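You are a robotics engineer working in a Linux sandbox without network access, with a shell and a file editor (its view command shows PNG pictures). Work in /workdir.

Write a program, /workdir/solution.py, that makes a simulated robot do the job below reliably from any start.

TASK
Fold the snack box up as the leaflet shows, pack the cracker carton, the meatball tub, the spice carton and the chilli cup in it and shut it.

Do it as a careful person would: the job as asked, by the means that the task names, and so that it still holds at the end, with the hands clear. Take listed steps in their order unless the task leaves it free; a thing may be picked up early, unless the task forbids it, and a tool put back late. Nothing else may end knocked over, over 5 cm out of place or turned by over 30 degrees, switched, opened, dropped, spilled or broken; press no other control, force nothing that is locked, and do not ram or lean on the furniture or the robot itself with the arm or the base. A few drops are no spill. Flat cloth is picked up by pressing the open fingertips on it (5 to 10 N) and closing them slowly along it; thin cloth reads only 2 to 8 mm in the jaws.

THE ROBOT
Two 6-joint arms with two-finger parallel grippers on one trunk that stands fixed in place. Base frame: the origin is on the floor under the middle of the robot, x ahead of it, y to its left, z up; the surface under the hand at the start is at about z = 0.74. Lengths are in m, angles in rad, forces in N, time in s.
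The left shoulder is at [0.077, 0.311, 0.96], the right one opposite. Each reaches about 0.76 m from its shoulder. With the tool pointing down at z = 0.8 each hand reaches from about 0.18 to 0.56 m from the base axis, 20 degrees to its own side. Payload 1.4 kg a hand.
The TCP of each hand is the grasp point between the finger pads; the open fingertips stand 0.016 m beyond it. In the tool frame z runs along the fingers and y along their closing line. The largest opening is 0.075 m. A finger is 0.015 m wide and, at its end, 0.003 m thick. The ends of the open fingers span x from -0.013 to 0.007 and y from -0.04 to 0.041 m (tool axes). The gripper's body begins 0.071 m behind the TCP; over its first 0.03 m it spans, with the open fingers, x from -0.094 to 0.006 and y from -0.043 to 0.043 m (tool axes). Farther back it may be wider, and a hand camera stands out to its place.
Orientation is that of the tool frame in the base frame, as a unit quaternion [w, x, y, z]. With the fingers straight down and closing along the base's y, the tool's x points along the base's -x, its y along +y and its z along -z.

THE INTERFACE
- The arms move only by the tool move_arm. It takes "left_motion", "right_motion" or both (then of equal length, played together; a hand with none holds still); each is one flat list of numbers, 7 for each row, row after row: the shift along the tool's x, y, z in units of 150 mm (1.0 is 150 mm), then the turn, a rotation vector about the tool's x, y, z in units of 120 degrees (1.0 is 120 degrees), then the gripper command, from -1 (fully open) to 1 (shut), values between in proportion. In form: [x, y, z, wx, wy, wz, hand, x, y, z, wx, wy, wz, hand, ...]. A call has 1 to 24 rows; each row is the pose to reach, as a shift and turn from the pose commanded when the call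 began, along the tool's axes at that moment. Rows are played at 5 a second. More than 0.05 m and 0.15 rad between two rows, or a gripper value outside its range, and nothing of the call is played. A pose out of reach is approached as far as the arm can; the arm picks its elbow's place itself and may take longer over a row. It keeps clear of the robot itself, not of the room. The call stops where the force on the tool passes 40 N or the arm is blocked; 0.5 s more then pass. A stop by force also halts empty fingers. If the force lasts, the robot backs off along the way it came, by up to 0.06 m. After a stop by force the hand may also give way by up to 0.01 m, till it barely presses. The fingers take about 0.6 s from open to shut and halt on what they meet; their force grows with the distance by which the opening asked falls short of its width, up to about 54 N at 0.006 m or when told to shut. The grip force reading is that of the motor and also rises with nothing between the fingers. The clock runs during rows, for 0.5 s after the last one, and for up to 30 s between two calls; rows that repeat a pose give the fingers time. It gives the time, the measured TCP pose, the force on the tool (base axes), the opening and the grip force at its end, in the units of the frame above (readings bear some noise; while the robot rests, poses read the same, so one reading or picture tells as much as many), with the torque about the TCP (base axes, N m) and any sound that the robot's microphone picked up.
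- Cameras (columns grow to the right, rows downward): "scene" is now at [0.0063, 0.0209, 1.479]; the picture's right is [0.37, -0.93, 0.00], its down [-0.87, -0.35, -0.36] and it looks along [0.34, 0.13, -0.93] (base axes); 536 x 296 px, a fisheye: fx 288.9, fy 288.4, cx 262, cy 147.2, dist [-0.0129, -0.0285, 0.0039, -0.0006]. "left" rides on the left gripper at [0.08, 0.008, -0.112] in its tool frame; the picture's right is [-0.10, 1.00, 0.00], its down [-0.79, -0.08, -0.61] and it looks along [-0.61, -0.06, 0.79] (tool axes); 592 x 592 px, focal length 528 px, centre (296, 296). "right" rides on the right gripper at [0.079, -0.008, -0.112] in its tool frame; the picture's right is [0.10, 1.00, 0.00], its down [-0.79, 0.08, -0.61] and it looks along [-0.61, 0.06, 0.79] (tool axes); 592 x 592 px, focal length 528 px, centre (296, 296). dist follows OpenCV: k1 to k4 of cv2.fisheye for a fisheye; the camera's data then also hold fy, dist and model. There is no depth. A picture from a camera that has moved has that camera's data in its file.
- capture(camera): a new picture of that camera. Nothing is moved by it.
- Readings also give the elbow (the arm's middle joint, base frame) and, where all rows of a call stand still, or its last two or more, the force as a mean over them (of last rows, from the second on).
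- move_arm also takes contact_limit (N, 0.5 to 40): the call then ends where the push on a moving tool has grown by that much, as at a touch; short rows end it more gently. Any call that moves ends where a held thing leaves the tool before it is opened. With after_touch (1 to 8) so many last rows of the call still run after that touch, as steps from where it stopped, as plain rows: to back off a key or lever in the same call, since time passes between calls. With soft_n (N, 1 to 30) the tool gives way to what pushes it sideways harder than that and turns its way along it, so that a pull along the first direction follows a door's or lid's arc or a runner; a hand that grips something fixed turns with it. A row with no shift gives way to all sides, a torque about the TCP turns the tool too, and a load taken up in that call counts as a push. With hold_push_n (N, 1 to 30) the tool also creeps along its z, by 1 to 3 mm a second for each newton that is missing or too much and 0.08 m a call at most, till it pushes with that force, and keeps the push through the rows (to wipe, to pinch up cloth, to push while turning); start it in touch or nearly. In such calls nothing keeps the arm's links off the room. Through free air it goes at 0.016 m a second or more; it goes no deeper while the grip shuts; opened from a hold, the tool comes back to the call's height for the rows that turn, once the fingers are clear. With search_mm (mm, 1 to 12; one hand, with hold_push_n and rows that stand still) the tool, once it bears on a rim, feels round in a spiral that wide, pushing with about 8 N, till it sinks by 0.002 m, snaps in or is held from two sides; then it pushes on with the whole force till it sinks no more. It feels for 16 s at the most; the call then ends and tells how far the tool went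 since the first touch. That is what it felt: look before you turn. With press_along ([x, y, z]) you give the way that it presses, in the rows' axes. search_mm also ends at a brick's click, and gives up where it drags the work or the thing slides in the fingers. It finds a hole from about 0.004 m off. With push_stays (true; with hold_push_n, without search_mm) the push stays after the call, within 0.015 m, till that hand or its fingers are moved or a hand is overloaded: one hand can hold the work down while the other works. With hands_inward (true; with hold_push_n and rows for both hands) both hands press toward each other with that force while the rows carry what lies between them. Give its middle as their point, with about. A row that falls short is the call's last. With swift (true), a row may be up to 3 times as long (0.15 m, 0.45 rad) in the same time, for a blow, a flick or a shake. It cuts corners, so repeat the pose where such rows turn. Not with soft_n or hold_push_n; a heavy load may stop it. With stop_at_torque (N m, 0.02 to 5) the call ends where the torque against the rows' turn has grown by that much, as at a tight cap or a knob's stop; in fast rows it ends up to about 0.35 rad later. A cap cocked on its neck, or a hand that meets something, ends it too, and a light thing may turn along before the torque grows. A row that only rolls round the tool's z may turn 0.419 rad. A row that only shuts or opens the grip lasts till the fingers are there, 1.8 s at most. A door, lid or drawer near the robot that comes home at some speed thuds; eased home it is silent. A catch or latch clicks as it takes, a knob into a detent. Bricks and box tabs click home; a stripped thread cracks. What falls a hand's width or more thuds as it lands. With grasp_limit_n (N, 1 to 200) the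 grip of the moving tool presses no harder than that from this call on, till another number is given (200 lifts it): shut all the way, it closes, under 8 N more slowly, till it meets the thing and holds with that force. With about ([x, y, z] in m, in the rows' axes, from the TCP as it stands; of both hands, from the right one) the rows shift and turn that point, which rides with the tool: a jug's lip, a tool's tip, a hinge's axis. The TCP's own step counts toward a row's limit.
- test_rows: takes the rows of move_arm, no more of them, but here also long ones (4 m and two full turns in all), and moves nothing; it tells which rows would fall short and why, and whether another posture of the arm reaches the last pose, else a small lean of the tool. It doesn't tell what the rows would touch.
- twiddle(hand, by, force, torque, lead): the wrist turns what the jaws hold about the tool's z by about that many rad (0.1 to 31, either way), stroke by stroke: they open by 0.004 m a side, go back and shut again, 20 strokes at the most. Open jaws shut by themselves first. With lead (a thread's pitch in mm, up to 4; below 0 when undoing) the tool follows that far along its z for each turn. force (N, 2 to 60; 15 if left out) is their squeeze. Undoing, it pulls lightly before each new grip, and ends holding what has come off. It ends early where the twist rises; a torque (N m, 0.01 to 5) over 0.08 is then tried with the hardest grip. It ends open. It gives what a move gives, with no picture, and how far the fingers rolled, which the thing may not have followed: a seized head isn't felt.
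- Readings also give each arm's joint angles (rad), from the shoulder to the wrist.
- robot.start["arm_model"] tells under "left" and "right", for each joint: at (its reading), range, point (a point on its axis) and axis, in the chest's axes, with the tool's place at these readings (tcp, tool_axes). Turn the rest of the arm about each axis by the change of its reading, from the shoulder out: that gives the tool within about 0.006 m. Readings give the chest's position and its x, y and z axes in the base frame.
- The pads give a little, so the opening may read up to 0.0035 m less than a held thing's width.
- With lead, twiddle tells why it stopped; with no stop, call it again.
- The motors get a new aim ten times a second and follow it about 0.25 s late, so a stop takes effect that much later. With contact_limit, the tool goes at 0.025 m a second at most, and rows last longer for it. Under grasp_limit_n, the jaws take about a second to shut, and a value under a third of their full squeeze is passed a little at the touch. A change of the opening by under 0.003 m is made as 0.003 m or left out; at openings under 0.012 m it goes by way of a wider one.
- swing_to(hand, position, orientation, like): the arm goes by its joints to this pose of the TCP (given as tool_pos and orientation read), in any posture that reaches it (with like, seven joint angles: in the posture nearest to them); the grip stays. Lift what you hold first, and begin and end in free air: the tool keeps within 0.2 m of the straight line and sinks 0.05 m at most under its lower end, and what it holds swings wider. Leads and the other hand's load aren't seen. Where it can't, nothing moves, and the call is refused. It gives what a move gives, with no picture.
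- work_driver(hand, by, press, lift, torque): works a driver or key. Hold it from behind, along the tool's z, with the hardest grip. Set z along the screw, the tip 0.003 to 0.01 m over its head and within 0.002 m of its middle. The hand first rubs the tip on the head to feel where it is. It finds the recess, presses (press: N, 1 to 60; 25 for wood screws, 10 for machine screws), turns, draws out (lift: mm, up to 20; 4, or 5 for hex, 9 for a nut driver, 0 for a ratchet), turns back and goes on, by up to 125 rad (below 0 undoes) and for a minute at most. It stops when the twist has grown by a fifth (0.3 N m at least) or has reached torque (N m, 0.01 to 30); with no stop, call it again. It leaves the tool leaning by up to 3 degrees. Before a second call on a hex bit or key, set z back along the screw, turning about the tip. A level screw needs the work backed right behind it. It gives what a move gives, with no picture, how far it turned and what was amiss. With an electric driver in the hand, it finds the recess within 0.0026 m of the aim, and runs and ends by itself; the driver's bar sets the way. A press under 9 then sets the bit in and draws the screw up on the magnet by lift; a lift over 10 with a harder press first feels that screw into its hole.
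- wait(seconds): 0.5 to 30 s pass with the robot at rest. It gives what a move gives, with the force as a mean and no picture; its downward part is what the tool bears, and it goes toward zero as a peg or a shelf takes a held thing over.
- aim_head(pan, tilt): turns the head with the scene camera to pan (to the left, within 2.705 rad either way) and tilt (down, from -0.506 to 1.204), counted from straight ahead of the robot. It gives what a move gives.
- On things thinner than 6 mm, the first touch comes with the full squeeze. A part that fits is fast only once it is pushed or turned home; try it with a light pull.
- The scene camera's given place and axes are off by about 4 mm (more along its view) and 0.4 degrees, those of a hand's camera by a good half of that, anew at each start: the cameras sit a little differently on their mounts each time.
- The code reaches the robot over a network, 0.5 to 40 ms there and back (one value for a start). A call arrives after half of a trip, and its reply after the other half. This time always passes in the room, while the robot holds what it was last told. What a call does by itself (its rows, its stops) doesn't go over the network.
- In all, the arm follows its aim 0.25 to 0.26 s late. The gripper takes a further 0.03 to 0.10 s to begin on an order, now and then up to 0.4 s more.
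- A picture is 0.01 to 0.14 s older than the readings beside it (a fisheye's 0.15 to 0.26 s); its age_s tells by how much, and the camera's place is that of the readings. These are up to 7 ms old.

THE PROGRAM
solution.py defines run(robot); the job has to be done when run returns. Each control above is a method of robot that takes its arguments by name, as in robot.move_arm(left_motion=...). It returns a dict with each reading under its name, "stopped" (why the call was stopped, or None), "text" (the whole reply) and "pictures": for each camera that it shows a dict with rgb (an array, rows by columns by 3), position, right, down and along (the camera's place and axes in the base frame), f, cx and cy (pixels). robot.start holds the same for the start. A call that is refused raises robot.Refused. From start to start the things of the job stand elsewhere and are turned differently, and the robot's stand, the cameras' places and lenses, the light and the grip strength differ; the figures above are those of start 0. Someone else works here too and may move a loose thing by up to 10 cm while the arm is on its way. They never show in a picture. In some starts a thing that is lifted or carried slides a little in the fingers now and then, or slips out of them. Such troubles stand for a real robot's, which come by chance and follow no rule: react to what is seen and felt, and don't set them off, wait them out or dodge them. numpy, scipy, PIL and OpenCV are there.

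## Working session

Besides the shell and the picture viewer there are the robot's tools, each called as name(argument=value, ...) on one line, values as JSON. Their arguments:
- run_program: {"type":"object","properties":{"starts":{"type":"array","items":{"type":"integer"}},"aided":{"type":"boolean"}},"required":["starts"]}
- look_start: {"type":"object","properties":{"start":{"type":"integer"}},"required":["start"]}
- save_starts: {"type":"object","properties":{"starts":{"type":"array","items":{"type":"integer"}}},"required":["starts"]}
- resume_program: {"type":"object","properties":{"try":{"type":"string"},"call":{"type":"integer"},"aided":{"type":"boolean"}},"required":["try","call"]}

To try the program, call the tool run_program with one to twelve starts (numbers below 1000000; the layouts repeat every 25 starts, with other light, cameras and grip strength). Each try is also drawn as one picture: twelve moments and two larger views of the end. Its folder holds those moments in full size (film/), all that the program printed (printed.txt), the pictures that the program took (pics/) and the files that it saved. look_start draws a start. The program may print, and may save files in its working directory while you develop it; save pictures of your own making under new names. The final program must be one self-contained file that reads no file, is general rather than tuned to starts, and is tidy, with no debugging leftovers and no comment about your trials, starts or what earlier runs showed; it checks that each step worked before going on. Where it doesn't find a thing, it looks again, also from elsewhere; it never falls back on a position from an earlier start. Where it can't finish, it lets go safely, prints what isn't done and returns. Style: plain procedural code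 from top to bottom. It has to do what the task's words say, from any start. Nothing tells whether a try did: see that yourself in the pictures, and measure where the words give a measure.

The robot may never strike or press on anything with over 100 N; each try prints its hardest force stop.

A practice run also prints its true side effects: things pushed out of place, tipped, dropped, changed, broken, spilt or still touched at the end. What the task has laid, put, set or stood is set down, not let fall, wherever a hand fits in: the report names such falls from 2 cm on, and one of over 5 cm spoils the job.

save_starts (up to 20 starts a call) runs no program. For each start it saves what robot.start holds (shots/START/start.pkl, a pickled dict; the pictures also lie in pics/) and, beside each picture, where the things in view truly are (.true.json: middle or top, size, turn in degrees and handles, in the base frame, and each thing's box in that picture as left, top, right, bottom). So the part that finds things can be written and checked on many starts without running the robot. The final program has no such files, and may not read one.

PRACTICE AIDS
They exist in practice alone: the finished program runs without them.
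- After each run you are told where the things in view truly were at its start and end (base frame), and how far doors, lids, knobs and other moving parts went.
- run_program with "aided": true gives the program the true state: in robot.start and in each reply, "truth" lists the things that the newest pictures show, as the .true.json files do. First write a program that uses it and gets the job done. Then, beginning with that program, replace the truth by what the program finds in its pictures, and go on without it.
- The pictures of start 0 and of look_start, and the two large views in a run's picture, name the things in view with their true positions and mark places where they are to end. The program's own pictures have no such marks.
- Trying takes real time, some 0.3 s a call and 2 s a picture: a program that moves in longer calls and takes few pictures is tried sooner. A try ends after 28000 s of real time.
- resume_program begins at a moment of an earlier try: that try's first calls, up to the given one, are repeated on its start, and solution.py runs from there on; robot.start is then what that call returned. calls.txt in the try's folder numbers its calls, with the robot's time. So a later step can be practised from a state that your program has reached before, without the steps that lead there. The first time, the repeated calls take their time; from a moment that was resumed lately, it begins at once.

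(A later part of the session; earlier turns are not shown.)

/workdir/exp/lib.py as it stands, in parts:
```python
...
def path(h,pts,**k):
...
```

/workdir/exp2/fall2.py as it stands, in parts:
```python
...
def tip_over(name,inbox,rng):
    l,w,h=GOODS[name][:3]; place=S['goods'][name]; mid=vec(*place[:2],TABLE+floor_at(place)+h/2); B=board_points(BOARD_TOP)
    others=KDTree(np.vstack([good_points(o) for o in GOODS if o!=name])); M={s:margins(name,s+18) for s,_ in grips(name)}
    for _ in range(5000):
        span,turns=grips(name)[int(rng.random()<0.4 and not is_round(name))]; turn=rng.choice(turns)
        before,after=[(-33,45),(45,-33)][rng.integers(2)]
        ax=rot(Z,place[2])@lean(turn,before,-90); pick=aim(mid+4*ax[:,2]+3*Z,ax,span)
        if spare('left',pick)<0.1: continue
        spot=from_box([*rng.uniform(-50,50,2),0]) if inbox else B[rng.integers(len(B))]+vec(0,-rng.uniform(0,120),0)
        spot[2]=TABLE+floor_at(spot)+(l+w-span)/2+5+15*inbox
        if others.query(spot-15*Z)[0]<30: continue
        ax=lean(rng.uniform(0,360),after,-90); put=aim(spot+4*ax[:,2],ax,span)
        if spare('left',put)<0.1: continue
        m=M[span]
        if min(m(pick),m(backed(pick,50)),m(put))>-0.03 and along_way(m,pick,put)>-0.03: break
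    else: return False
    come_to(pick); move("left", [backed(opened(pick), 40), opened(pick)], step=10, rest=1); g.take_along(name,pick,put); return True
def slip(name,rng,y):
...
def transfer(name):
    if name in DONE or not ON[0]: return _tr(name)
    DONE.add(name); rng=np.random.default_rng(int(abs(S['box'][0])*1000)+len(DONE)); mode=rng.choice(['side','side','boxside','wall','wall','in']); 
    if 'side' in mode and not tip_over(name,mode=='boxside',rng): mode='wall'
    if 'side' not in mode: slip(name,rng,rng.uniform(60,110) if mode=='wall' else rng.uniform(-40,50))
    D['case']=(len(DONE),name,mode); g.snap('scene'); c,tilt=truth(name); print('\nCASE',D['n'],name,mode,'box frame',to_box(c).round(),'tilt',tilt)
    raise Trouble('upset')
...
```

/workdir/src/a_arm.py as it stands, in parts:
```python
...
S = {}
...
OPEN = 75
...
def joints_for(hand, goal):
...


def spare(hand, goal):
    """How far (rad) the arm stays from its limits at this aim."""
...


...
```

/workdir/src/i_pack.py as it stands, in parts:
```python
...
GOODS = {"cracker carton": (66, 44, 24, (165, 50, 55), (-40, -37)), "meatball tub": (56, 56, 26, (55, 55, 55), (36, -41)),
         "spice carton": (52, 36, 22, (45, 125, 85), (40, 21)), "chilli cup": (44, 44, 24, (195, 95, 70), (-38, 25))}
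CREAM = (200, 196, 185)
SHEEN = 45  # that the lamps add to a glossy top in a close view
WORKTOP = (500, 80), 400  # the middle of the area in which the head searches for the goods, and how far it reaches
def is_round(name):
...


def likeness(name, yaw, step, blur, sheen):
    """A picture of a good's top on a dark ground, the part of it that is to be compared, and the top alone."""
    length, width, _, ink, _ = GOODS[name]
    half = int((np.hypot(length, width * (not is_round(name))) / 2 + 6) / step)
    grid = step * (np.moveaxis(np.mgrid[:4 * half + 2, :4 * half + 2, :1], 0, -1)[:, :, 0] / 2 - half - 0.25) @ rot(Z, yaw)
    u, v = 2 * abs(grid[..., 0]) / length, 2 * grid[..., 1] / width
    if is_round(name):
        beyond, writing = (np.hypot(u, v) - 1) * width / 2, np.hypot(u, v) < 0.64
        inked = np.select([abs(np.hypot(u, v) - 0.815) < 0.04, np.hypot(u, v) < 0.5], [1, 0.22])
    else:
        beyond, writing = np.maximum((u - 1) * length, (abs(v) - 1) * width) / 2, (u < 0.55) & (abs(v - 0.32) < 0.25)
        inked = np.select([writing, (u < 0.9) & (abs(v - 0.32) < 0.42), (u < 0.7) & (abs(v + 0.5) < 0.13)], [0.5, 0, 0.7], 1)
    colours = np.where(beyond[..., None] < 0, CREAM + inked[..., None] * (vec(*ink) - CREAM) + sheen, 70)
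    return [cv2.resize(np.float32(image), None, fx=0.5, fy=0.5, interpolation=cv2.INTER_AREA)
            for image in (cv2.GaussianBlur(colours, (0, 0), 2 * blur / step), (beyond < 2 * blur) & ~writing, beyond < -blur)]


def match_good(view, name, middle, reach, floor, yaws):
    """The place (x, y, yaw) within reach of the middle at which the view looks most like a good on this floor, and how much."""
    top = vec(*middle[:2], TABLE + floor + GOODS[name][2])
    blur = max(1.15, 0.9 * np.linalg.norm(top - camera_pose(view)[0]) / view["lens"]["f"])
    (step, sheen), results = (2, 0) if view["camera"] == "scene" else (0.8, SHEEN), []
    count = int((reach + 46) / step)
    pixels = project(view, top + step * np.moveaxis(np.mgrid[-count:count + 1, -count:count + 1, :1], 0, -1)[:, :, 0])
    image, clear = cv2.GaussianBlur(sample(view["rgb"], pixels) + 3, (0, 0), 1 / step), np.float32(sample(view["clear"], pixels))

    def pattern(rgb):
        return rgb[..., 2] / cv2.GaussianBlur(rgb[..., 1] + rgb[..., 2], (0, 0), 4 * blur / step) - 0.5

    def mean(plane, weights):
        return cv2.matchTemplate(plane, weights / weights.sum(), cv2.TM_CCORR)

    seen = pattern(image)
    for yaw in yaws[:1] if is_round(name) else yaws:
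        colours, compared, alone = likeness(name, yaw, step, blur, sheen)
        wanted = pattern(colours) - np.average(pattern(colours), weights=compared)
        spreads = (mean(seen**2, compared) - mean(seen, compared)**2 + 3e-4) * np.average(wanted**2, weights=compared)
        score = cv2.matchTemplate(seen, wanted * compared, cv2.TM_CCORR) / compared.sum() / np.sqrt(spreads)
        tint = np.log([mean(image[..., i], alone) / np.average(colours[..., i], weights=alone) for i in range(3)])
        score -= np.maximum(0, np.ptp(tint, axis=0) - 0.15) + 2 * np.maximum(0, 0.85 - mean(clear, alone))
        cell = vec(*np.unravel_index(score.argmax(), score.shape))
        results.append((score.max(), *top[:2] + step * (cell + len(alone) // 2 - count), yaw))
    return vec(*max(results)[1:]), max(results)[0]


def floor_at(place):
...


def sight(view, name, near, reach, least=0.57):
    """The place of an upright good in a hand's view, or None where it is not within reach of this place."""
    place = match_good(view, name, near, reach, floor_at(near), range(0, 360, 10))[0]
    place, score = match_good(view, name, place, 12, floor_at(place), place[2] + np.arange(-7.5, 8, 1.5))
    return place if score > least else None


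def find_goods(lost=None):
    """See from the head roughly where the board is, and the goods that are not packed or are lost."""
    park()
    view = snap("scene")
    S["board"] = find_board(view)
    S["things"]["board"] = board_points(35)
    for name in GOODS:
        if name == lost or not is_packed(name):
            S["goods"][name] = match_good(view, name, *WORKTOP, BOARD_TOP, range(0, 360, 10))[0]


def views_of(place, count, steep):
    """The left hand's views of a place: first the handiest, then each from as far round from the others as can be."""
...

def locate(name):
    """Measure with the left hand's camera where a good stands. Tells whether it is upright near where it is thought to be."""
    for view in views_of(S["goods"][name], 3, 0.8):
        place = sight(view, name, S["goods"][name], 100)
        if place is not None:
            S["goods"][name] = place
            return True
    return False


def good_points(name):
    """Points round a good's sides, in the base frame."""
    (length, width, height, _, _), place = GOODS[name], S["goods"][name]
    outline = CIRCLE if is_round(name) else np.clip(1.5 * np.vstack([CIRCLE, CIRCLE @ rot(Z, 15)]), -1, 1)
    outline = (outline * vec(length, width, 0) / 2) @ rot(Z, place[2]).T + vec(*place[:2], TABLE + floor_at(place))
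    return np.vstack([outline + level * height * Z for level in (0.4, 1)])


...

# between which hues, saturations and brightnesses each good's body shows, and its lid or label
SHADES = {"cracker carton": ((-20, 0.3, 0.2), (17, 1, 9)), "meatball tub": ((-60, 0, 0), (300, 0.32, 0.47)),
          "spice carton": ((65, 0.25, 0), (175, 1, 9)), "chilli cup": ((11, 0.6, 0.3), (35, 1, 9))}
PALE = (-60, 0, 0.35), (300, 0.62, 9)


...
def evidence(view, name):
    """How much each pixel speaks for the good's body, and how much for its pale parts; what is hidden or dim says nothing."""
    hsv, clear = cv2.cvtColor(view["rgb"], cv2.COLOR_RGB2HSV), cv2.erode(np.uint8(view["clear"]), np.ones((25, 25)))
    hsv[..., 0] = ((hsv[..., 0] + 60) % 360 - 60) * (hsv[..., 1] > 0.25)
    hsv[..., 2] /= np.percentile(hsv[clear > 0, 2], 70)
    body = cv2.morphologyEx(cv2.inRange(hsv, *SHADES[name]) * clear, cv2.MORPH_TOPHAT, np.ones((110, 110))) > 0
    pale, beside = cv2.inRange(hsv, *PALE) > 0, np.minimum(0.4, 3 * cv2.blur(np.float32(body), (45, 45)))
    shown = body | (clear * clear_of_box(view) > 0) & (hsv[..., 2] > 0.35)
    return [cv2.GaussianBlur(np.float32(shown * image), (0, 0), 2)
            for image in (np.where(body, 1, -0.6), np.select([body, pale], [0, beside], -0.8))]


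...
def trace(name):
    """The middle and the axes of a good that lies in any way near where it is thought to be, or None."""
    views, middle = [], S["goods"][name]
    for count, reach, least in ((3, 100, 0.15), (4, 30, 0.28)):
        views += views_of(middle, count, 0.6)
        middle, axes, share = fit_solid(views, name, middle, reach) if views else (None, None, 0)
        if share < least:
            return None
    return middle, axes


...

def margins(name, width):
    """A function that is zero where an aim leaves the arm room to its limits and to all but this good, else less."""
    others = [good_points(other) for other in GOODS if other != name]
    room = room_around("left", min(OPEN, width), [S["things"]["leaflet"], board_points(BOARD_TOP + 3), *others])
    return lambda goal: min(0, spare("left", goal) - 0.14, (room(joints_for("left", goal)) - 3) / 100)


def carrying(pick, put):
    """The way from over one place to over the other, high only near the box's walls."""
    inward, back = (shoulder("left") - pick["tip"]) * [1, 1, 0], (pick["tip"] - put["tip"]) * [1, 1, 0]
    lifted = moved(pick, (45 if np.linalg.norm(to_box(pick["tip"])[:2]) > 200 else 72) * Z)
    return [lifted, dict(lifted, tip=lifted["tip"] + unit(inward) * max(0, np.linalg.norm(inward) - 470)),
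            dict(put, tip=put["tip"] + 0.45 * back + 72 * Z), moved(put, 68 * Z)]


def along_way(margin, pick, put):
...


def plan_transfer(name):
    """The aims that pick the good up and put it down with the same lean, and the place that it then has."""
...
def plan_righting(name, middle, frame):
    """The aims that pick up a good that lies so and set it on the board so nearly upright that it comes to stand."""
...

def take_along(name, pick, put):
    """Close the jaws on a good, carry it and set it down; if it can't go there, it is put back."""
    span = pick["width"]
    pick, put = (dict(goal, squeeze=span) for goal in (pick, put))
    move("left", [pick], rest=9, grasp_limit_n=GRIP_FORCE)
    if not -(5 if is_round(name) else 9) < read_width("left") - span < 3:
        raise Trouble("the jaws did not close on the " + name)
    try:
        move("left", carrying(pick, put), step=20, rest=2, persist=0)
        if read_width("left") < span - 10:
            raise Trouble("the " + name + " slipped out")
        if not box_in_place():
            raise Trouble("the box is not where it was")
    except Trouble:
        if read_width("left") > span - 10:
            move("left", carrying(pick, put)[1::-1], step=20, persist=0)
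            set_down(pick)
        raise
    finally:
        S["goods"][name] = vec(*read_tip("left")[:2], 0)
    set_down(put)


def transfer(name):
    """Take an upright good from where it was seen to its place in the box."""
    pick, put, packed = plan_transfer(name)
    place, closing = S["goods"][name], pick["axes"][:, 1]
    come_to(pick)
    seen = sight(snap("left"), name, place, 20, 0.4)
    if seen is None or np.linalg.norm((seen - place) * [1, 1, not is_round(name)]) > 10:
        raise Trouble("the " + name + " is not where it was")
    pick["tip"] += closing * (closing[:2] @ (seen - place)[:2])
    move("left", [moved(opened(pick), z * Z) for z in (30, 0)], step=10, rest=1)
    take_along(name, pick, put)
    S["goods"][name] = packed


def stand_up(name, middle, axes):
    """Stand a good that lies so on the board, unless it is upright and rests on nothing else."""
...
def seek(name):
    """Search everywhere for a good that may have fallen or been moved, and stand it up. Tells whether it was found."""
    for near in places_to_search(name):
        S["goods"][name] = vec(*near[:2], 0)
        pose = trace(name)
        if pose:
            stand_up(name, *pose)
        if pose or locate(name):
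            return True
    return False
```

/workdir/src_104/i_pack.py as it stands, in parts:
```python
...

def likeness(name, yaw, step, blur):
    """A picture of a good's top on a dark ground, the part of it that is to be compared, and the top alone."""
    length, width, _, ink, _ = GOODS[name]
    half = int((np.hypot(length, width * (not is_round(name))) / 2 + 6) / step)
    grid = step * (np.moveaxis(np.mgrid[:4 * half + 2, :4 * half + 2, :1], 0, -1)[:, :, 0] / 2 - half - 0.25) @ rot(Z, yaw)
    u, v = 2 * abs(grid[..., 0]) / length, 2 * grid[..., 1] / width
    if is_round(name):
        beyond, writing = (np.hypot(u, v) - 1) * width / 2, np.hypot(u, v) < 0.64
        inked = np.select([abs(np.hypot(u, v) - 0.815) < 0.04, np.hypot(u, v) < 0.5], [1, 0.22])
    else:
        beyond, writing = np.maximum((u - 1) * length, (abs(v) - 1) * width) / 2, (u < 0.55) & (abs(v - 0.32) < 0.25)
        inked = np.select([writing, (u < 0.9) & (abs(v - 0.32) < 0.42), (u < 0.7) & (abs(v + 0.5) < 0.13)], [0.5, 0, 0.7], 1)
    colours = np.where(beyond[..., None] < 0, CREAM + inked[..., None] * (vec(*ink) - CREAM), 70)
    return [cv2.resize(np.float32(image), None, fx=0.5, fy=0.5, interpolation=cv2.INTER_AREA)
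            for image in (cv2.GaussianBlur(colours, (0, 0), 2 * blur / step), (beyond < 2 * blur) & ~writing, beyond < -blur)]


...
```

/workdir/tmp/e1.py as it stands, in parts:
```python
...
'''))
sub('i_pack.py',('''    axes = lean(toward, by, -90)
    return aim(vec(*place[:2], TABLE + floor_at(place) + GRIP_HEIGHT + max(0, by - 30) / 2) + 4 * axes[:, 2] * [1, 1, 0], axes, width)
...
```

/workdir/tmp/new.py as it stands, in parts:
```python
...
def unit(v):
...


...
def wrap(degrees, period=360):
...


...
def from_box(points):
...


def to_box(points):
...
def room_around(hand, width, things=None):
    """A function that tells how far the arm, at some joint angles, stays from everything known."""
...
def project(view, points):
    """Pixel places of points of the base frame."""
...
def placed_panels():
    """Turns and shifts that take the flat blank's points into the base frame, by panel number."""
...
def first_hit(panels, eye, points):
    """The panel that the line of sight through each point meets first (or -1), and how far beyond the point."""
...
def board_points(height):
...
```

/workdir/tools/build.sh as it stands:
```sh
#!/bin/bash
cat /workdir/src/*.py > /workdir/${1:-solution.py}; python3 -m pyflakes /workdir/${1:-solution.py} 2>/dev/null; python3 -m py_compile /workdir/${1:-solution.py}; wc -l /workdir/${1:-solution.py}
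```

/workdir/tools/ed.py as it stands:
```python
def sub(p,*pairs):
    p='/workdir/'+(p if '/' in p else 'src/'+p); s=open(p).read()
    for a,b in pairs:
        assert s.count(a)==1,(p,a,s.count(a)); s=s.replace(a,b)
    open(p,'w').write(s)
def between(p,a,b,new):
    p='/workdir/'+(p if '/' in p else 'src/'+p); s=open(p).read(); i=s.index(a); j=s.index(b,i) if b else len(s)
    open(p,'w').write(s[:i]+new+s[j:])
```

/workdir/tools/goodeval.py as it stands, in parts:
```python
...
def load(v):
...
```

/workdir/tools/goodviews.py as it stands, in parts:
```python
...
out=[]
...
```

```bash
cd /workdir; python - <<'E'
import sys; sys.path.insert(0,'tools')
from ed import *
between('i_pack.py','def locate(','def good_points(','''def locate(name, wanted=1):
    """Measure with the left hand's camera where a good stands upright. Tells how many of the views wanted agree on it."""
    places = []
    for view in views_of(S["goods"][name], 2 + wanted, 0.8):
        place = sight(view, name, S["goods"][name], 100)
        if place is not None:
            S["goods"][name] = place
            places.append(place[:2])
        if len(places) == wanted:
            break
    return sum(np.linalg.norm(place - places[0]) < 9 for place in places)


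''')
sub('i_pack.py',('''        pose = trace(name)
        if pose:
            stand_up(name, *pose)
        if pose or locate(name):
''','''        sightings = locate(name, 2)
        pose = sightings < 2 and trace(name)
        if pose:
            stand_up(name, *pose)
        if pose or sightings:
'''),('''    for count, reach, least in ((3, 100, 0.15), (4, 30, 0.28)):''','''    for count, reach in ((3, 100), (4, 30)):'''),('share < least:','share < SHADES[name][2]:'),('*SHADES[name])','*SHADES[name][:2])'),
('''# between which hues, saturations and brightnesses each good's body shows, and its lid or label
SHADES = {"cracker carton": ((-20, 0.3, 0.2), (17, 1, 9)), "meatball tub": ((-60, 0, 0), (300, 0.32, 0.47)),
          "spice carton": ((65, 0.25, 0), (175, 1, 9)), "chilli cup": ((11, 0.6, 0.3), (35, 1, 9))}
PALE = (-60, 0, 0.35), (300, 0.62, 9)
''','''# between which hues, saturations and brightnesses each good's body shows, and how well a fit has to agree with that
SHADES = {"cracker carton": ((-20, 0.3, 0.2), (17, 1, 9), 0.3), "meatball tub": ((-60, 0, 0), (300, 0.32, 0.47), 0.12),
          "spice carton": ((65, 0.25, 0), (175, 1, 9), 0.25), "chilli cup": ((11, 0.6, 0.3), (35, 1, 9), 0.23)}
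PALE = (-60, 0, 0.35), (300, 0.62, 9)  # the same for lids and labels
'''))
E
python tools/goodviews.py 127 129; cat > tools/goodeval2.py <<'E'
import sys; sys.path[:0]=['/workdir/tools']
from goodeval import *
import multiprocessing as mp
def job(v):
    view=load(v); out=[]
    for name in ('cracker carton','spice carton'):
        t=v[5].get(name)
        if not t or t['tilt']>2: continue
        p=vec(1000*t['centre'][0],1000*t['centre'][1],t['yaw'])+S['gauge']; px=project(view,vec(*p[:2],t['foot_top_z'][1]*1000)[None])[0]
        if abs(px[0]-296)>130 or not 70<px[1]<330: continue
        q=match_good(view,name,p,30,floor_at(p),range(0,360,10))[0]; q,s=match_good(view,name,q,12,floor_at(q),q[2]+np.arange(-7.5,8,1.5))
        out.append((v[0],v[1],name[:3],floor_at(p),v[6],s,np.linalg.norm((q-p)[:2]),abs(wrap(q[2]-p[2]))))
    return out
O=sum(mp.Pool(2).map(job,V,4),[]); pickle.dump(O,open('/workdir/tmp/ge_%s.pkl'%sys.argv[1],'wb'))
for n in('cra','spi'):
    for f in(0,3,9):
        o=[x for x in O if x[2]==n and x[3]==f]
        if o: s=np.array([x[5] for x in o]); ok=np.array([x[6]<9 and x[7]<8 for x in o]); print(n,f,len(o),'right: scores',np.percentile(100*s[ok],[0,5,25,50]).round(),'below .57:',(s[ok]<.57).sum(),'wrong',(~ok).sum(),np.sort(100*s[~ok]).round()[::-1][:14])
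E
time python tools/goodeval2.py base
```

```text
431
cra 3 106 right: scores [62. 68. 76. 79.] below .57: 0 wrong 37 [80. 80. 80. 80. 79. 78. 78. 78. 78. 78. 77. 77. 77. 76.]
cra 9 70 right: scores [59. 60. 73. 78.] below .57: 0 wrong 1 [75.]
spi 3 61 right: scores [55. 74. 82. 85.] below .57: 1 wrong 5 [68. 57. 54. 32. 30.]
spi 9 66 right: scores [41. 69. 77. 80.] below .57: 2 wrong 6 [32. 26. 25. 24. 21.  6.]
real	1m32.988s
user	3m0.741s
sys	0m1.701s
```

```bash
cd /workdir; cp src/i_pack.py tmp/i_pack_a.py; python - <<'E'
import sys; sys.path.insert(0,'tools')
from ed import *
sub('i_pack.py',('''    """A picture of a good's top on a dark ground, the part of it that is to be compared, and the top alone."""''','''    """A picture of a good's top on a dark ground, the part of it that is to be compared, the top alone and its inked part."""'''),
('''    return [cv2.resize(np.float32(image), None, fx=0.5, fy=0.5, interpolation=cv2.INTER_AREA)
            for image in (cv2.GaussianBlur(colours, (0, 0), 2 * blur / step), (beyond < 2 * blur) & ~writing, beyond < -blur)]
''','''    parts = (beyond < 2 * blur) & ~writing, beyond < -blur, (beyond < -blur) & (inked == 1)
    return [cv2.resize(np.float32(image), None, fx=0.5, fy=0.5, interpolation=cv2.INTER_AREA)
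            for image in (cv2.GaussianBlur(colours, (0, 0), 2 * blur / step), *parts)]
'''),('''    seen = pattern(image)
''','''    def hue(rgb):
        return unit(rgb - np.mean(rgb, axis=-1, keepdims=True) + 1e-3)

    seen, printed = pattern(image), np.float32(hue(image) @ hue(vec(*GOODS[name][3])) > 0.92)
'''),('colours, compared, alone = likeness','colours, compared, alone, inked = likeness'),
('''        cell = vec(''','''        if view["camera"] != "scene" and not is_round(name):
            score -= 0.5 * np.maximum(0, 0.85 - mean(printed, inked))
        cell = vec('''))
E
time python tools/goodeval2.py hue; python - <<'E'
import pickle
A,B=(pickle.load(open('/workdir/tmp/ge_%s.pkl'%k,'rb')) for k in('base','hue'))
for a,b in zip(A,B):
    if b[6]>9 or b[7]>8 or b[5]<0.62: print(b[0][4:],*b[1:5],'%.2f %.0f %.0f'%a[5:],'-> %.2f %.0f %.0f'%b[5:])
E
```

```text
cra 3 106 right: scores [62. 67. 74. 77.] below .57: 0 wrong 8 [41. 34. 32. 29. 28. 21. 16.  7.]
cra 9 70 right: scores [59. 60. 74. 78.] below .57: 0 wrong 0 []
spi 3 61 right: scores [40. 65. 78. 81.] below .57: 3 wrong 4 [44. 31. -2. -7.]
spi 9 66 right: scores [-16.  18.  61.  69.] below .57: 11 wrong 3 [  4. -12. -26.]
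start1000 766 cra 9 False 0.59 3 0 -> 0.59 3 0
start1000 768 cra 9 False 0.59 2 0 -> 0.59 2 0
start1000 780 spi 9 False 0.69 2 0 -> 0.60 2 0
start1003 781 cra 3 False 0.52 18 178 -> 0.34 17 1
start1009 833 cra 3 False 0.40 22 1 -> 0.29 22 1
start1011 841 spi 9 True 0.78 7 1 -> 0.58 7 1
start1015 776 spi 9 False 0.46 3 1 -> 0.30 3 1
start1018 836 spi 9 True 0.79 4 1 -> 0.61 4 1
start1018 867 spi 3 False 0.59 3 1 -> 0.45 3 1
start1018 869 spi 3 False 0.55 2 2 -> 0.53 2 2
start1020 758 cra 9 False 0.60 2 0 -> 0.60 2 0
start1020 760 spi 9 False 0.41 3 0 -> 0.17 3 0
start1020 774 cra 9 False 0.60 1 1 -> 0.60 1 1
start1020 855 cra 3 False 0.44 22 1 -> 0.32 22 1
start1023 745 spi 9 True 0.25 14 105 -> -0.12 14 103
start1023 759 cra 9 False 0.60 4 1 -> 0.60 4 1
start1023 801 spi 9 True 0.71 1 1 -> 0.60 1 0
start1023 827 spi 9 True 0.73 1 0 -> 0.62 1 0
start1023 862 cra 3 False 0.43 20 1 -> 0.41 19 1
start51 790 spi 9 False 0.24 11 96 -> -0.08 6 0
start51 823 cra 3 False 0.33 31 5 -> 0.16 31 5
start52 775 spi 9 True 0.69 6 1 -> 0.42 7 1
start52 825 spi 3 False 0.57 14 178 -> 0.31 13 178
start53 864 spi 3 False 0.68 14 178 -> 0.44 14 179
start53 868 spi 3 False 0.32 14 35 -> -0.02 14 38
start60 835 spi 3 False 0.54 14 179 -> 0.40 2 0
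start1001 836 spi 9 True 0.21 10 129 -> -0.16 5 8
start1002 829 spi 9 True 0.73 3 1 -> 0.35 3 1
start1005 836 spi 9 False 0.06 18 0 -> -0.26 18 0
start1005 977 cra 3 False 0.39 32 178 -> 0.21 14 179
start1005 1123 spi 3 False 0.30 26 90 -> -0.07 26 93
start1007 745 spi 9 False 0.80 3 0 -> 0.58 3 0
start1007 1048 cra 3 False 0.37 26 2 -> 0.28 26 2
start1009 752 spi 9 False 0.32 13 179 -> 0.04 13 179
start1009 835 spi 9 False 0.71 2 1 -> 0.40 2 1
start1009 838 spi 9 True 0.71 5 1 -> 0.39 5 1
start1009 1205 spi 9 False 0.74 4 1 -> 0.60 4 1
start1009 1285 spi 9 False 0.26 14 87 -> -0.06 5 1
start1018 750 spi 9 False 0.80 2 0 -> 0.49 2 0
start1018 806 spi 9 True 0.70 5 0 -> 0.41 5 0
start1018 1020 cra 3 False 0.27 29 3 -> 0.07 29 0
real	1m41.211s
user	3m17.851s
sys	0m1.446s
```

```bash
cd /workdir; python - <<'E'
import sys; sys.path.insert(0,'tools')
from ed import *
sub('i_pack.py',('''    def hue(rgb):
        return unit(rgb - np.mean(rgb, axis=-1, keepdims=True) + 1e-3)

    seen, printed = pattern(image), np.float32(hue(image) @ hue(vec(*GOODS[name][3])) > 0.92)
''','''    seen, ground = pattern(image), cv2.inRange(cv2.cvtColor(image, cv2.COLOR_RGB2HSV), *GROUND) / np.float32(255)
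'''),('''score -= 0.5 * np.maximum(0, 0.85 - mean(printed, inked))''','''score -= 0.5 * np.maximum(0, mean(ground, inked) - 0.08)'''),
('''SHEEN = 45''','''GROUND = (24, 0.25, 0), (55, 1, 999)  # between which hues, saturations and brightnesses the card and the board show
SHEEN = 45'''))
E
time python tools/goodeval2.py hue; python - <<'E'
import pickle
A,B=(pickle.load(open('/workdir/tmp/ge_%s.pkl'%k,'rb')) for k in('base','hue'))
for a,b in zip(A,B):
    if (b[6]>9 or b[7]>8) and b[5]>.4 or b[5]<0.62 and a[5]>.5: print(b[0][4:],*b[1:5],'%.2f %.0f %.0f'%a[5:],'-> %.2f %.0f %.0f'%b[5:])
E
```

```text
cra 3 106 right: scores [62. 67. 74. 77.] below .57: 0 wrong 8 [43. 39. 36. 31. 29. 21. 15.  9.]
cra 9 70 right: scores [59. 60. 73. 78.] below .57: 0 wrong 1 [75.]
spi 3 61 right: scores [46. 69. 82. 85.] below .57: 2 wrong 4 [51. 38. 12. 10.]
spi 9 66 right: scores [34. 69. 77. 80.] below .57: 2 wrong 6 [26. 25. 24. 21. 15. -7.]
start1000 766 cra 9 False 0.59 3 0 -> 0.59 3 0
start1000 768 cra 9 False 0.59 2 0 -> 0.59 2 0
start1003 781 cra 3 False 0.52 18 178 -> 0.39 16 1
start1018 867 spi 3 False 0.59 3 1 -> 0.59 3 1
start1018 869 spi 3 False 0.55 2 2 -> 0.55 2 2
start1020 758 cra 9 False 0.60 2 0 -> 0.60 2 0
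start1020 774 cra 9 False 0.60 1 1 -> 0.60 1 1
start1023 759 cra 9 False 0.60 4 1 -> 0.60 4 1
start1023 862 cra 3 False 0.43 20 1 -> 0.43 20 1
start52 825 spi 3 False 0.57 14 178 -> 0.38 13 179
start53 780 cra 9 True 0.75 11 178 -> 0.75 11 178
start53 864 spi 3 False 0.68 14 178 -> 0.51 14 178
start60 835 spi 3 False 0.54 14 179 -> 0.46 2 0
real	1m39.767s
user	3m15.033s
sys	0m1.620s
```

```bash
cd /workdir; cp src/i_pack.py tmp/i_pack_b.py; python - <<'E'
import sys; sys.path.insert(0,'tools')
from ed import *
sub('i_pack.py',('def likeness(name, yaw, step, blur, sheen):','def likeness(name, yaw, step, blur):'),(' - CREAM) + sheen, 70)',' - CREAM), 70)'),
('likeness(name, yaw, step, blur, sheen)\n','likeness(name, yaw, step, blur)\n'),
('''(step, sheen), results = (2, 0) if view["camera"] == "scene" else (0.8, SHEEN), []''','''(step, sheens), results = (2, [0]) if view["camera"] == "scene" else (0.8, SHEENS), []'''),
('''        tint = np.log([mean(image[..., i], alone) / np.average(colours[..., i], weights=alone) for i in range(3)])
        score -= np.maximum(0, np.ptp(tint, axis=0) - 0.15) + 2 * np.maximum(0, 0.85 - mean(clear, alone))
''','''        shown, printed = np.dstack([mean(image[..., i], alone) for i in range(3)]), colours[alone > 0.5].mean(0)
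        tint = np.min([np.ptp(np.log(shown / (printed + sheen)), axis=2) for sheen in sheens], axis=0)
        score -= np.maximum(0, tint - 0.15) + 2 * np.maximum(0, 0.85 - mean(clear, alone))
'''),('SHEEN = 45  # that the lamps add to a glossy top in a close view','SHEENS = 0, 45, 120  # that the lamps may add to a glossy top in a close view'))
sub('tools/goodeval2.py',("for name in ('cracker carton','spice carton'):","for name in GOODS:"),("for n in('cra','spi'):","for n in('cra','spi','mea','chi'):"),("abs(wrap(q[2]-p[2]))","abs(wrap(q[2]-p[2]))*(not is_round(name))"))
E
time python tools/goodeval2.py sh; python - <<'E'
import pickle
for b in pickle.load(open('/workdir/tmp/ge_sh.pkl','rb')):
    if (b[6]>9 or b[7]>8) and b[5]>.4 or .4<b[5]<0.62: print(b[0][4:],*b[1:5],'-> %.2f %.0f %.0f'%b[5:])
E
```

```text
cra 3 106 right: scores [39. 54. 80. 86.] below .57: 6 wrong 7 [46. 43. 35. 35. 21. 19. 12.]
cra 9 70 right: scores [38. 43. 58. 75.] below .57: 16 wrong 4 [82. 82. 80. 79.]
spi 3 61 right: scores [48. 55. 79. 85.] below .57: 5 wrong 5 [58. 44. 41. 23. 20.]
spi 9 66 right: scores [35. 60. 74. 78.] below .57: 3 wrong 6 [30. 30. 24. 24. 21. -4.]
mea 0 2 right: scores [60. 61. 64. 67.] below .57: 0 wrong 0 []
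mea 3 82 right: scores [17. 40. 81. 83.] below .57: 6 wrong 1 [13.]
mea 9 49 right: scores [55. 59. 77. 78.] below .57: 2 wrong 0 []
chi 3 46 right: scores [25. 37. 83. 85.] below .57: 3 wrong 3 [18. 16. 11.]
chi 9 67 right: scores [65. 72. 79. 81.] below .57: 0 wrong 2 [21. 17.]
start1000 772 cra 9 False -> 0.45 3 0
start1000 780 spi 9 False -> 0.51 2 0
start1003 753 cra 9 True -> 0.82 13 180
start1003 781 cra 3 False -> 0.43 18 0
start1003 819 mea 3 False -> 0.40 3 0
start1009 821 mea 9 True -> 0.60 1 0
start1009 833 cra 3 False -> 0.43 3 1
start1011 825 cra 9 True -> 0.79 12 180
start1011 841 mea 9 True -> 0.55 5 0
start1015 776 spi 9 False -> 0.51 2 1
start1015 850 cra 3 False -> 0.45 0 1
start1015 852 cra 3 False -> 0.50 2 1
start1015 854 cra 3 False -> 0.54 2 0
start1018 867 spi 3 False -> 0.60 3 1
start1018 869 spi 3 False -> 0.48 2 2
start1020 760 cra 9 False -> 0.42 4 6
start1020 764 cra 9 False -> 0.47 3 6
start1020 766 cra 9 False -> 0.47 2 0
start1020 772 cra 9 False -> 0.52 2 0
start1020 774 cra 9 False -> 0.44 1 6
start1023 736 cra 9 False -> 0.56 4 0
start1023 738 cra 9 False -> 0.57 3 1
start1023 759 cra 9 False -> 0.50 4 1
start1023 817 spi 9 False -> 0.62 4 1
start1023 820 spi 9 False -> 0.60 2 1
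start1023 862 cra 3 False -> 0.46 19 0
start51 790 cra 9 False -> 0.58 3 1
start51 861 mea 3 False -> 0.44 4 0
start52 775 mea 9 True -> 0.57 4 0
start52 825 spi 3 False -> 0.44 13 179
start52 827 spi 3 False -> 0.52 2 2
start52 831 spi 3 False -> 0.52 2 2
start53 780 cra 9 True -> 0.82 11 178
start53 810 mea 9 False -> 0.55 3 0
start53 864 spi 3 False -> 0.58 14 178
start53 866 mea 3 False -> 0.59 2 0
start60 769 cra 9 True -> 0.80 16 179
start60 835 spi 3 False -> 0.41 13 179
start60 837 spi 3 False -> 0.56 2 0
start60 839 spi 3 False -> 0.57 2 1
start1004 758 cra 9 False -> 0.53 3 1
start1005 750 cra 9 False -> 0.54 2 0
start1005 961 mea 0 False -> 0.60 3 0
start1007 745 cra 9 False -> 0.43 3 0
start1007 931 spi 9 False -> 0.61 2 0
start1009 752 cra 9 False -> 0.59 2 1
start1012 745 cra 9 False -> 0.54 3 1
real	2m2.230s
user	3m58.031s
sys	0m1.525s
```

```bash
cd /workdir; python - <<'E'
import sys; sys.path[:0]=['/workdir/tools']
from goodeval import *
ims=[]
for run,n in (('127_start53',780),('127_start1003',753),('127_start60',769),('127_start1000',766),('127_start1020',774),('127_start53',864)):
    v=[x for x in V if x[0]==run and x[1]==n][0]; view=load(v); ims.append(cv2.resize(np.uint8(view['rgb'].clip(0,255))[...,::-1],(260,260)))
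cv2.imwrite('tmp/a.png',np.hstack(ims))
E
grep -E "^(77|78)[0-9] sight" runs/127_start53/log.txt; grep -E "^75[0-9] sight" runs/127_start1003/log.txt
```

```text
777 sight cra 0.75 z9 t0 err [-2.7 -2.9 -0.1] 
780 sight cra 0.76 z9 t0 err [-3.5 -2.9 -1.6] 
750 sight cra 0.75 z9 t0 err [-0.4 -2.7  0.2] 
753 sight cra 0.80 z9 t0 err [-2.  -2.7 -1.3] 
```

View /workdir/tmp/a.png

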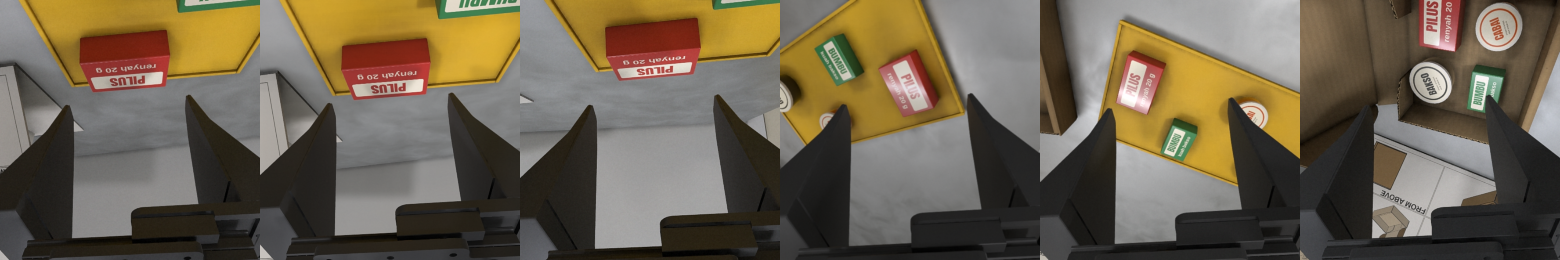

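```bash
cd /workdir; cp tmp/i_pack_b.py src/i_pack.py; python - <<'E'
import sys; sys.path.insert(0,'tools')
from ed import *
sub('i_pack.py',('''        tint = np.log([mean(image[..., i], alone) / np.average(colours[..., i], weights=alone) for i in range(3)])
        score -= np.maximum(0, np.ptp(tint, axis=0) - 0.15) + 2 * np.maximum(0, 0.85 - mean(clear, alone))
''','''        shown, printed = np.dstack([mean(image[..., i], alone) for i in range(3)]), colours[alone > 0.5].mean(0)
        tint = np.min([np.ptp(np.log(shown / (printed + more * sheen)), axis=2) for more in (-1, 0, 1.5)], axis=0)
        score -= np.maximum(0, tint - 0.15) + 2 * np.maximum(0, 0.85 - mean(clear, alone))
'''),('''def sight(view, name, near, reach, least=0.57):''','''def sight(view, name, near, reach, yaws=range(0, 360, 10), least=0.57):'''),
('''floor_at(near), range(0, 360, 10))[0]''','''floor_at(near), yaws)[0]'''),('''name, place, 20, 0.4)''','''name, place, 20, place[2] + vec(-12, 0, 12), 0.4)'''))
sub('tools/goodeval2.py',("floor_at(p),range(0,360,10))[0]","floor_at(p),p[2]+vec(-12,0,12) if v[6] else range(0,360,10))[0]"),
("        q=match_good(view,name,p,30,","        if name=='chilli cup' and v[1]%3==0:\n            for other in GOODS:\n                if other!=name: out.append((v[0],v[1],'x'+other[:2],0,v[6],match_good(view,other,p,12,floor_at(p),range(0,360,10))[1],99,99))\n        if name=='meatball tub': out.append((v[0],v[1],'xch',0,v[6],match_good(view,'chilli cup',p,12,floor_at(p),[0])[1],99,99))\n        if name=='cracker carton': out.append((v[0],v[1],'xsp',0,v[6],match_good(view,'spice carton',p,12,floor_at(p),range(0,360,10))[1],99,99))\n        if name=='spice carton': out.append((v[0],v[1],'xcr',0,v[6],match_good(view,'cracker carton',p,12,floor_at(p),range(0,360,10))[1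],99,99))\n        q=match_good(view,name,p,30,"),
("for n in('cra',","for n in('xcr','xme','xsp','xch'): print(n,np.sort([100*x[5] for x in O if x[2]==n]).round()[::-1][:12])\nfor n in('cra',"))
E
time python tools/goodeval2.py sh; python - <<'E'
import pickle
for b in pickle.load(open('/workdir/tmp/ge_sh.pkl','rb')):
    if b[2][0]!='x' and ((b[6]>9 or b[7]>8) and b[5]>.5 or .4<b[5]<0.6): print(b[0][4:],*b[1:5],'-> %.2f %.0f %.0f'%b[5:])
E
```

```text
xcr [23. 22. 20. 19. 18. 18. 17. 17. 16. 16. 14. 13.]
xme [21. 20. 20. 19. 18. 18. 17. 16. 15. 14. 13. 11.]
xsp [27. 26. 25. 25. 24. 24. 24. 24. 23. 22. 22. 21.]
xch [38. 38. 37. 34. 34. 34. 33. 33. 32. 31. 31. 31.]
cra 3 106 right: scores [36. 71. 78. 82.] below .57: 1 wrong 7 [43. 39. 36. 33. 21. 18. 13.]
cra 9 70 right: scores [60. 64. 74. 79.] below .57: 0 wrong 0 []
spi 3 61 right: scores [46. 72. 82. 85.] below .57: 2 wrong 4 [55. 45. 18. 15.]
spi 9 66 right: scores [15. 70. 77. 81.] below .57: 3 wrong 5 [26. 24. 19. 18. -3.]
mea 0 2 right: scores [57. 57. 60. 64.] below .57: 1 wrong 0 []
mea 3 82 right: scores [19. 45. 87. 89.] below .57: 6 wrong 1 [12.]
mea 9 49 right: scores [62. 65. 77. 87.] below .57: 0 wrong 0 []
chi 3 46 right: scores [30. 44. 88. 89.] below .57: 3 wrong 3 [22. 21. 14.]
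chi 9 67 right: scores [74. 77. 84. 88.] below .57: 0 wrong 2 [26. 23.]
start1003 819 mea 3 False -> 0.45 3 0
start1015 776 spi 9 False -> 0.46 3 1
start1015 845 chi 3 False -> 0.40 2 0
start1018 867 spi 3 False -> 0.59 3 1
start1018 869 spi 3 False -> 0.55 2 2
start1023 759 cra 9 False -> 0.60 4 1
start1023 862 cra 3 False -> 0.43 20 1
start51 861 mea 3 False -> 0.52 4 0
start52 825 spi 3 False -> 0.45 13 179
start53 864 spi 3 False -> 0.55 14 178
start60 835 spi 3 False -> 0.46 2 0
start1005 961 mea 0 False -> 0.57 3 0
real	3m28.777s
user	6m46.818s
sys	0m1.836s
```

```bash
cd /workdir; python - <<'E'
import sys; sys.path.insert(0,'tools')
from ed import *
between('i_pack.py','def margins(','def carrying(','''def margins(name, width):
    """A function that is zero where an aim leaves the arm room to its limits and to all but this good, else less."""
    others, panels = [good_points(other) for other in GOODS if other != name], placed_panels()
    room = room_around("left", min(OPEN, width), [S["things"]["leaflet"], board_points(BOARD_TOP + 3), *others])

    def margin(goal):
        jaws = goal["tip"] + np.outer([-0.5, 0.5], width * goal["axes"][:, 1])
        astride_wall = first_hit(panels, jaws[0], jaws[1:])[1][0] < 0
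        return min(-0.2 * astride_wall, spare("left", goal) - 0.14, (room(joints_for("left", goal)) - 3) / 100)

    return margin


''')
sub('i_pack.py',('''def take_along(name, pick, put):
    """Close the jaws on a good, carry it and set it down; if it can't go there, it is put back."""''','''def take_along(name, pick, put, slack):
    """Close the jaws on a good, to within the slack of its width, carry it and set it down; else it is put back."""'''),
('if not -(5 if is_round(name) else 9) < read_width','if not -slack < read_width'),('< span - 10:','< span - slack - 3:'),('> span - 10:','> span - slack - 3:'),
('''    take_along(name, pick, put)
    S["goods"]''','''    take_along(name, pick, put, 5 if is_round(name) else 9)
    S["goods"]'''),('''        take_along(name, pick, put)
''','''        take_along(name, pick, put, 11)
'''))
sub('exp2/fall2.py',('g.take_along(name,pick,put)','g.take_along(name,pick,put,11)'),("['side','side','boxside','wall','wall','in']","['side','boxside','wall','wall','wall','in','early']"),
("rng.uniform(60,110) if mode=='wall' else","rng.uniform(60,110) if mode=='wall' else rng.uniform(110,220) if mode=='early' else"))
E
grep -n "def aim" -A8 src/a_arm.py; grep -n "def play" -A45 src/a_arm.py | cut -d- -f2- | head -80; cat tools/dry2.py | head -30
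```

```text
148:def aim(tip, axes, width=0, finger=0, force=(0, 0, 0), squeeze=0):
149-    return {"tip": vec(*tip), "axes": axes, "width": width, "finger": finger, "force": vec(*force), "squeeze": squeeze}
150-
151-
152-def tip_offset(width, finger):
153-    return vec(0, finger * width / 2, FINGER_END)
154-
155-
156-def tcp_of(goal):
268:def play(ways, persist=3, **options):
    """Take one or both hands along ways of equal length; up to persist times they go on after a slip in the jaws."""
    poses = {hand: [S["sent"][hand]] + commands(hand, way) for hand, way in ways.items()}
    rows, places = [], []
    for i in range(len(next(iter(ways.values())))):
        legs = {hand: (p[i + 1][0] - p[i][0], unspin(p[i][1].T @ p[i + 1][1])) for hand, p in poses.items()}
        count = 1 + int(max(max(np.linalg.norm(shift) / 48, np.linalg.norm(about) / 0.145) for shift, about in legs.values()))
        for t in np.arange(1, count + 1) / count:
            places.append(i)
            rows.append({hand: (poses[hand][i][0] + t * shift, poses[hand][i][1] @ spin(t * about), ways[hand][i])
                         for hand, (shift, about) in legs.items()})
    for first in range(0, len(rows), 24):
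        motions = {hand + "_motion": [] for hand in ways}
        for row in rows[first:first + 24]:
            for hand, (tcp, axes, goal) in row.items():
                origin, frame = S["sent"][hand]
                grip = np.clip(1 - 2 * (goal["width"] - goal["squeeze"]) / OPEN, -1, 1)
                shift, turn = (tcp - origin) @ frame / 150, np.degrees(unspin(frame.T @ axes)) / 120
                motions[hand + "_motion"] += vec(*shift, *turn, grip).tolist()
        reply = call("move_arm", **motions, **options)
        stopped = reply["stopped"] or ("out of reach" if "out of reach" in reply["text"] else None)
        if stopped:
            where = re.search(r"stopped in row (\d+)", reply["text"])
            last = first + (int(where[1]) if where else len(rows[first:first + 24])) - 1
            recover({hand: goal for hand, (_, _, goal) in rows[min(last, len(rows) - 1)].items()})
            if persist and "left the tool" in reply["text"]:
                return play({hand: way[places[min(last, len(rows) - 1)]:] for hand, way in ways.items()}, persist - 1, **options)
            raise Trouble("the " + " or ".join(ways) + " arm stopped: " + stopped)
        for hand, (tcp, axes, goal) in row.items():
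            S["sent"][hand], S["aim"][hand] = (tcp, axes), goal


def recover(reached):
    """A stop takes the load off both hands; the one that had no part in it bears on again."""
    bearing_on = {hand: [goal] for hand, goal in S["aim"].items() if hand not in reached and goal["force"].any()}
    for hand in HANDS:
        goal = reached.get(hand, S["aim"][hand])
        adopt(hand, goal["width"] - goal["squeeze"])
    if bearing_on:
        play(bearing_on)


def move(hand, goals, step=25, turn=5.5, rest=0, **options):
    way = steps(S["aim"][hand], goals, step, turn)
    play({hand: way + way[-1:] * rest}, **options)

"""kinematic dry run of the src program over the saved layouts, with the guard model"""
import sys,os,json; os.environ['DRY']='1'
sys.path[:0]=['/workdir/tools','/workdir/exp2']
import dev,guard as G,kin
from dev import *
g=vars(dev); os.makedirs('/workdir/tmp/dry',exist_ok=True); os.chdir('/workdir/tmp/dry')
W={}
def warn(kind,val):
    k=(where().split('>',1)[-1] if where().startswith('bring') else where(),kind); W[k]=min(W.get(k,1e9),val)
def quat(R): q=Rotation.from_matrix(R).as_quat(); return [q[3],*q[:3]]
def settle(h,goal):
    tcp,ax=links(h,joints_for(h,goal))[3:]; S['reply'].update({h+'_tool_pos':tcp/1000,h+'_orientation':quat(ax),h+'_gripper_width':goal['width']/1000,h+'_grasp_force':0})
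def play(ways,*a,**k):
    P={h:commands(h,w) for h,w in ways.items()}; tree=KDTree(np.vstack(list(S['things'].values()))) if S['things'] else None; free='swing' in where()
    for i in range(len(next(iter(ways.values())))):
        for h in ways: S['sent'][h],S['aim'][h]=P[h][i],ways[h][i]
        c={h:(S['sent'][h][0]/1000,S['sent'][h][1],max(0,S['aim'][h]['width']-S['aim'][h]['squeeze'])/1000) for h in HANDS}
        for h in ways:
            q=joints_at(h,*S['sent'][h]); m=min((q-JOINT_LOW).min(),(JOINT_HIGH-q).min(),(q[2]-0.3)/2)
            if m<0.03: warn(h+' limit j%d'%(1+np.argmin(np.minimum(q-JOINT_LOW,JOINT_HIGH-q)-[0,0,.27,0,0,0])),np.degrees(m)); continue
            try:
                b=G.bodygap(h,*c[h])
                if b<12: warn(h+' body',b)
            except TypeError: warn(h+' ik',0)
            if tree and not free:
                m,r=arm_balls(h,joints_for(h,ways[h][i]),ways[h][i]['width'],true=True); d=(tree.query(m)[0]-r).min()
                if d<5: warn(h+' things',d)
        try:
            a_=G.armgap(c['left'],c['right'])
            if a_<12: warn('arms',a_)
```

```bash
cd /workdir; sed -i 's/span - slack - 3:/span - slack - 5:/' src/i_pack.py; cat > tools/plan1.py <<'E'
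import sys; sys.path[:0]=['/workdir/tools']
from rec import *
M=pickle.load(open('/workdir/runs/129_start1002/marks.pkl','rb')); k=max(k for k in M if k<=864); s,r,T,_=M[k]; S.update(s); S['reply']=r
for n in GOODS:
    if n!='meatball tub':
        t=time.time(); pick,put,packed=plan_transfer(n); m=margins(n,pick['width']+18); print(n,to_box(pick['tip']),to_box(put['tip']),m(pick),margins(n,pick['width']+8)(put),along_way(m,pick,put),'%.0fs'%(time.time()-t))
n='meatball tub'
for p,F in (((61,-3,16),rot(X,180)),((60,-27,16),rot(X,180)),((23,35,29),rot(X,-82)),((54,50,29),rot(Y,82))):
    t=time.time(); pick,put=plan_righting(n,from_box(p),F); m=margins(n,74); print(p,pick['axes'][:,1]*10,pick['axes'][:,2]*10,'%.2f %.2f %.2f'%(m(pick),m(put),along_way(m,pick,put)),'tilt %.0f'%np.degrees(np.arccos((put['axes']@pick['axes'].T@F[:,2])[2])),'%.0fs'%(time.time()-t))
E
python tools/plan1.py; awk 'length>130' src/*.py
```

```text
cracker carton [-41.9 -39.4  12. ] [-40.  -38.8  12. ] -0.0 -0.0 -0.0 1s
spice carton [188.  459.7  27. ] [40.5 18.1 21. ] -0.0 -0.007294070302229532 -0.0 1s
chilli cup [ 93.1 489.8  18. ] [-37.7  24.   12. ] -0.006243337373524902 -0.0 -0.0 1s
(61, -3, 16) [ 2.6  9.7 -0. ] [ 5.7 -1.5 -8.1] -0.00 -0.00 -0.00 tilt 126 3s
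(60, -27, 16) [ 5.   8.7 -0. ] [ 5.1 -2.9 -8.1] -0.03 -0.00 -0.00 tilt 126 3s
(23, 35, 29) [10.  0. -0.] [ 0. -6. -8.] -0.00 -0.00 -0.00 tilt 27 2sTraceback (most recent call last):
  File "/workdir/tools/plan1.py", line 9, in <module>
    t=time.time(); pick,put=plan_righting(n,from_box(p),F); m=margins(n,74); print(p,pick['axes'][:,1]*10,pick['axes'][:,2]*10,'%.2f %.2f %.2f'%(m(pick),m(put),along_way(m,pick,put)),'tilt %.0f'%np.degrees(np.arccos((put['axes']@pick['axes'].T@F[:,2])[2])),'%.0fs'%(time.time()-t))
                            ~~~~~~~~~~~~~^^^^^^^^^^^^^^^^^
  File "/workdir/src/i_pack.py", line 317, in plan_righting
    raise Trouble("the " + name + " lies where the hand can't take it")
dev.Trouble: the meatball tub lies where the hand can't take it
```

```bash
cd /workdir; tools/build.sh tmp/sol_130.py; wc -l tmp/sol_130.py; cat solution.py
```

```text
2339 /workdir/tmp/sol_130.py
2339 tmp/sol_130.py
import sys; sys.path.insert(0,'/workdir/exp2')
from fall2 import run
```

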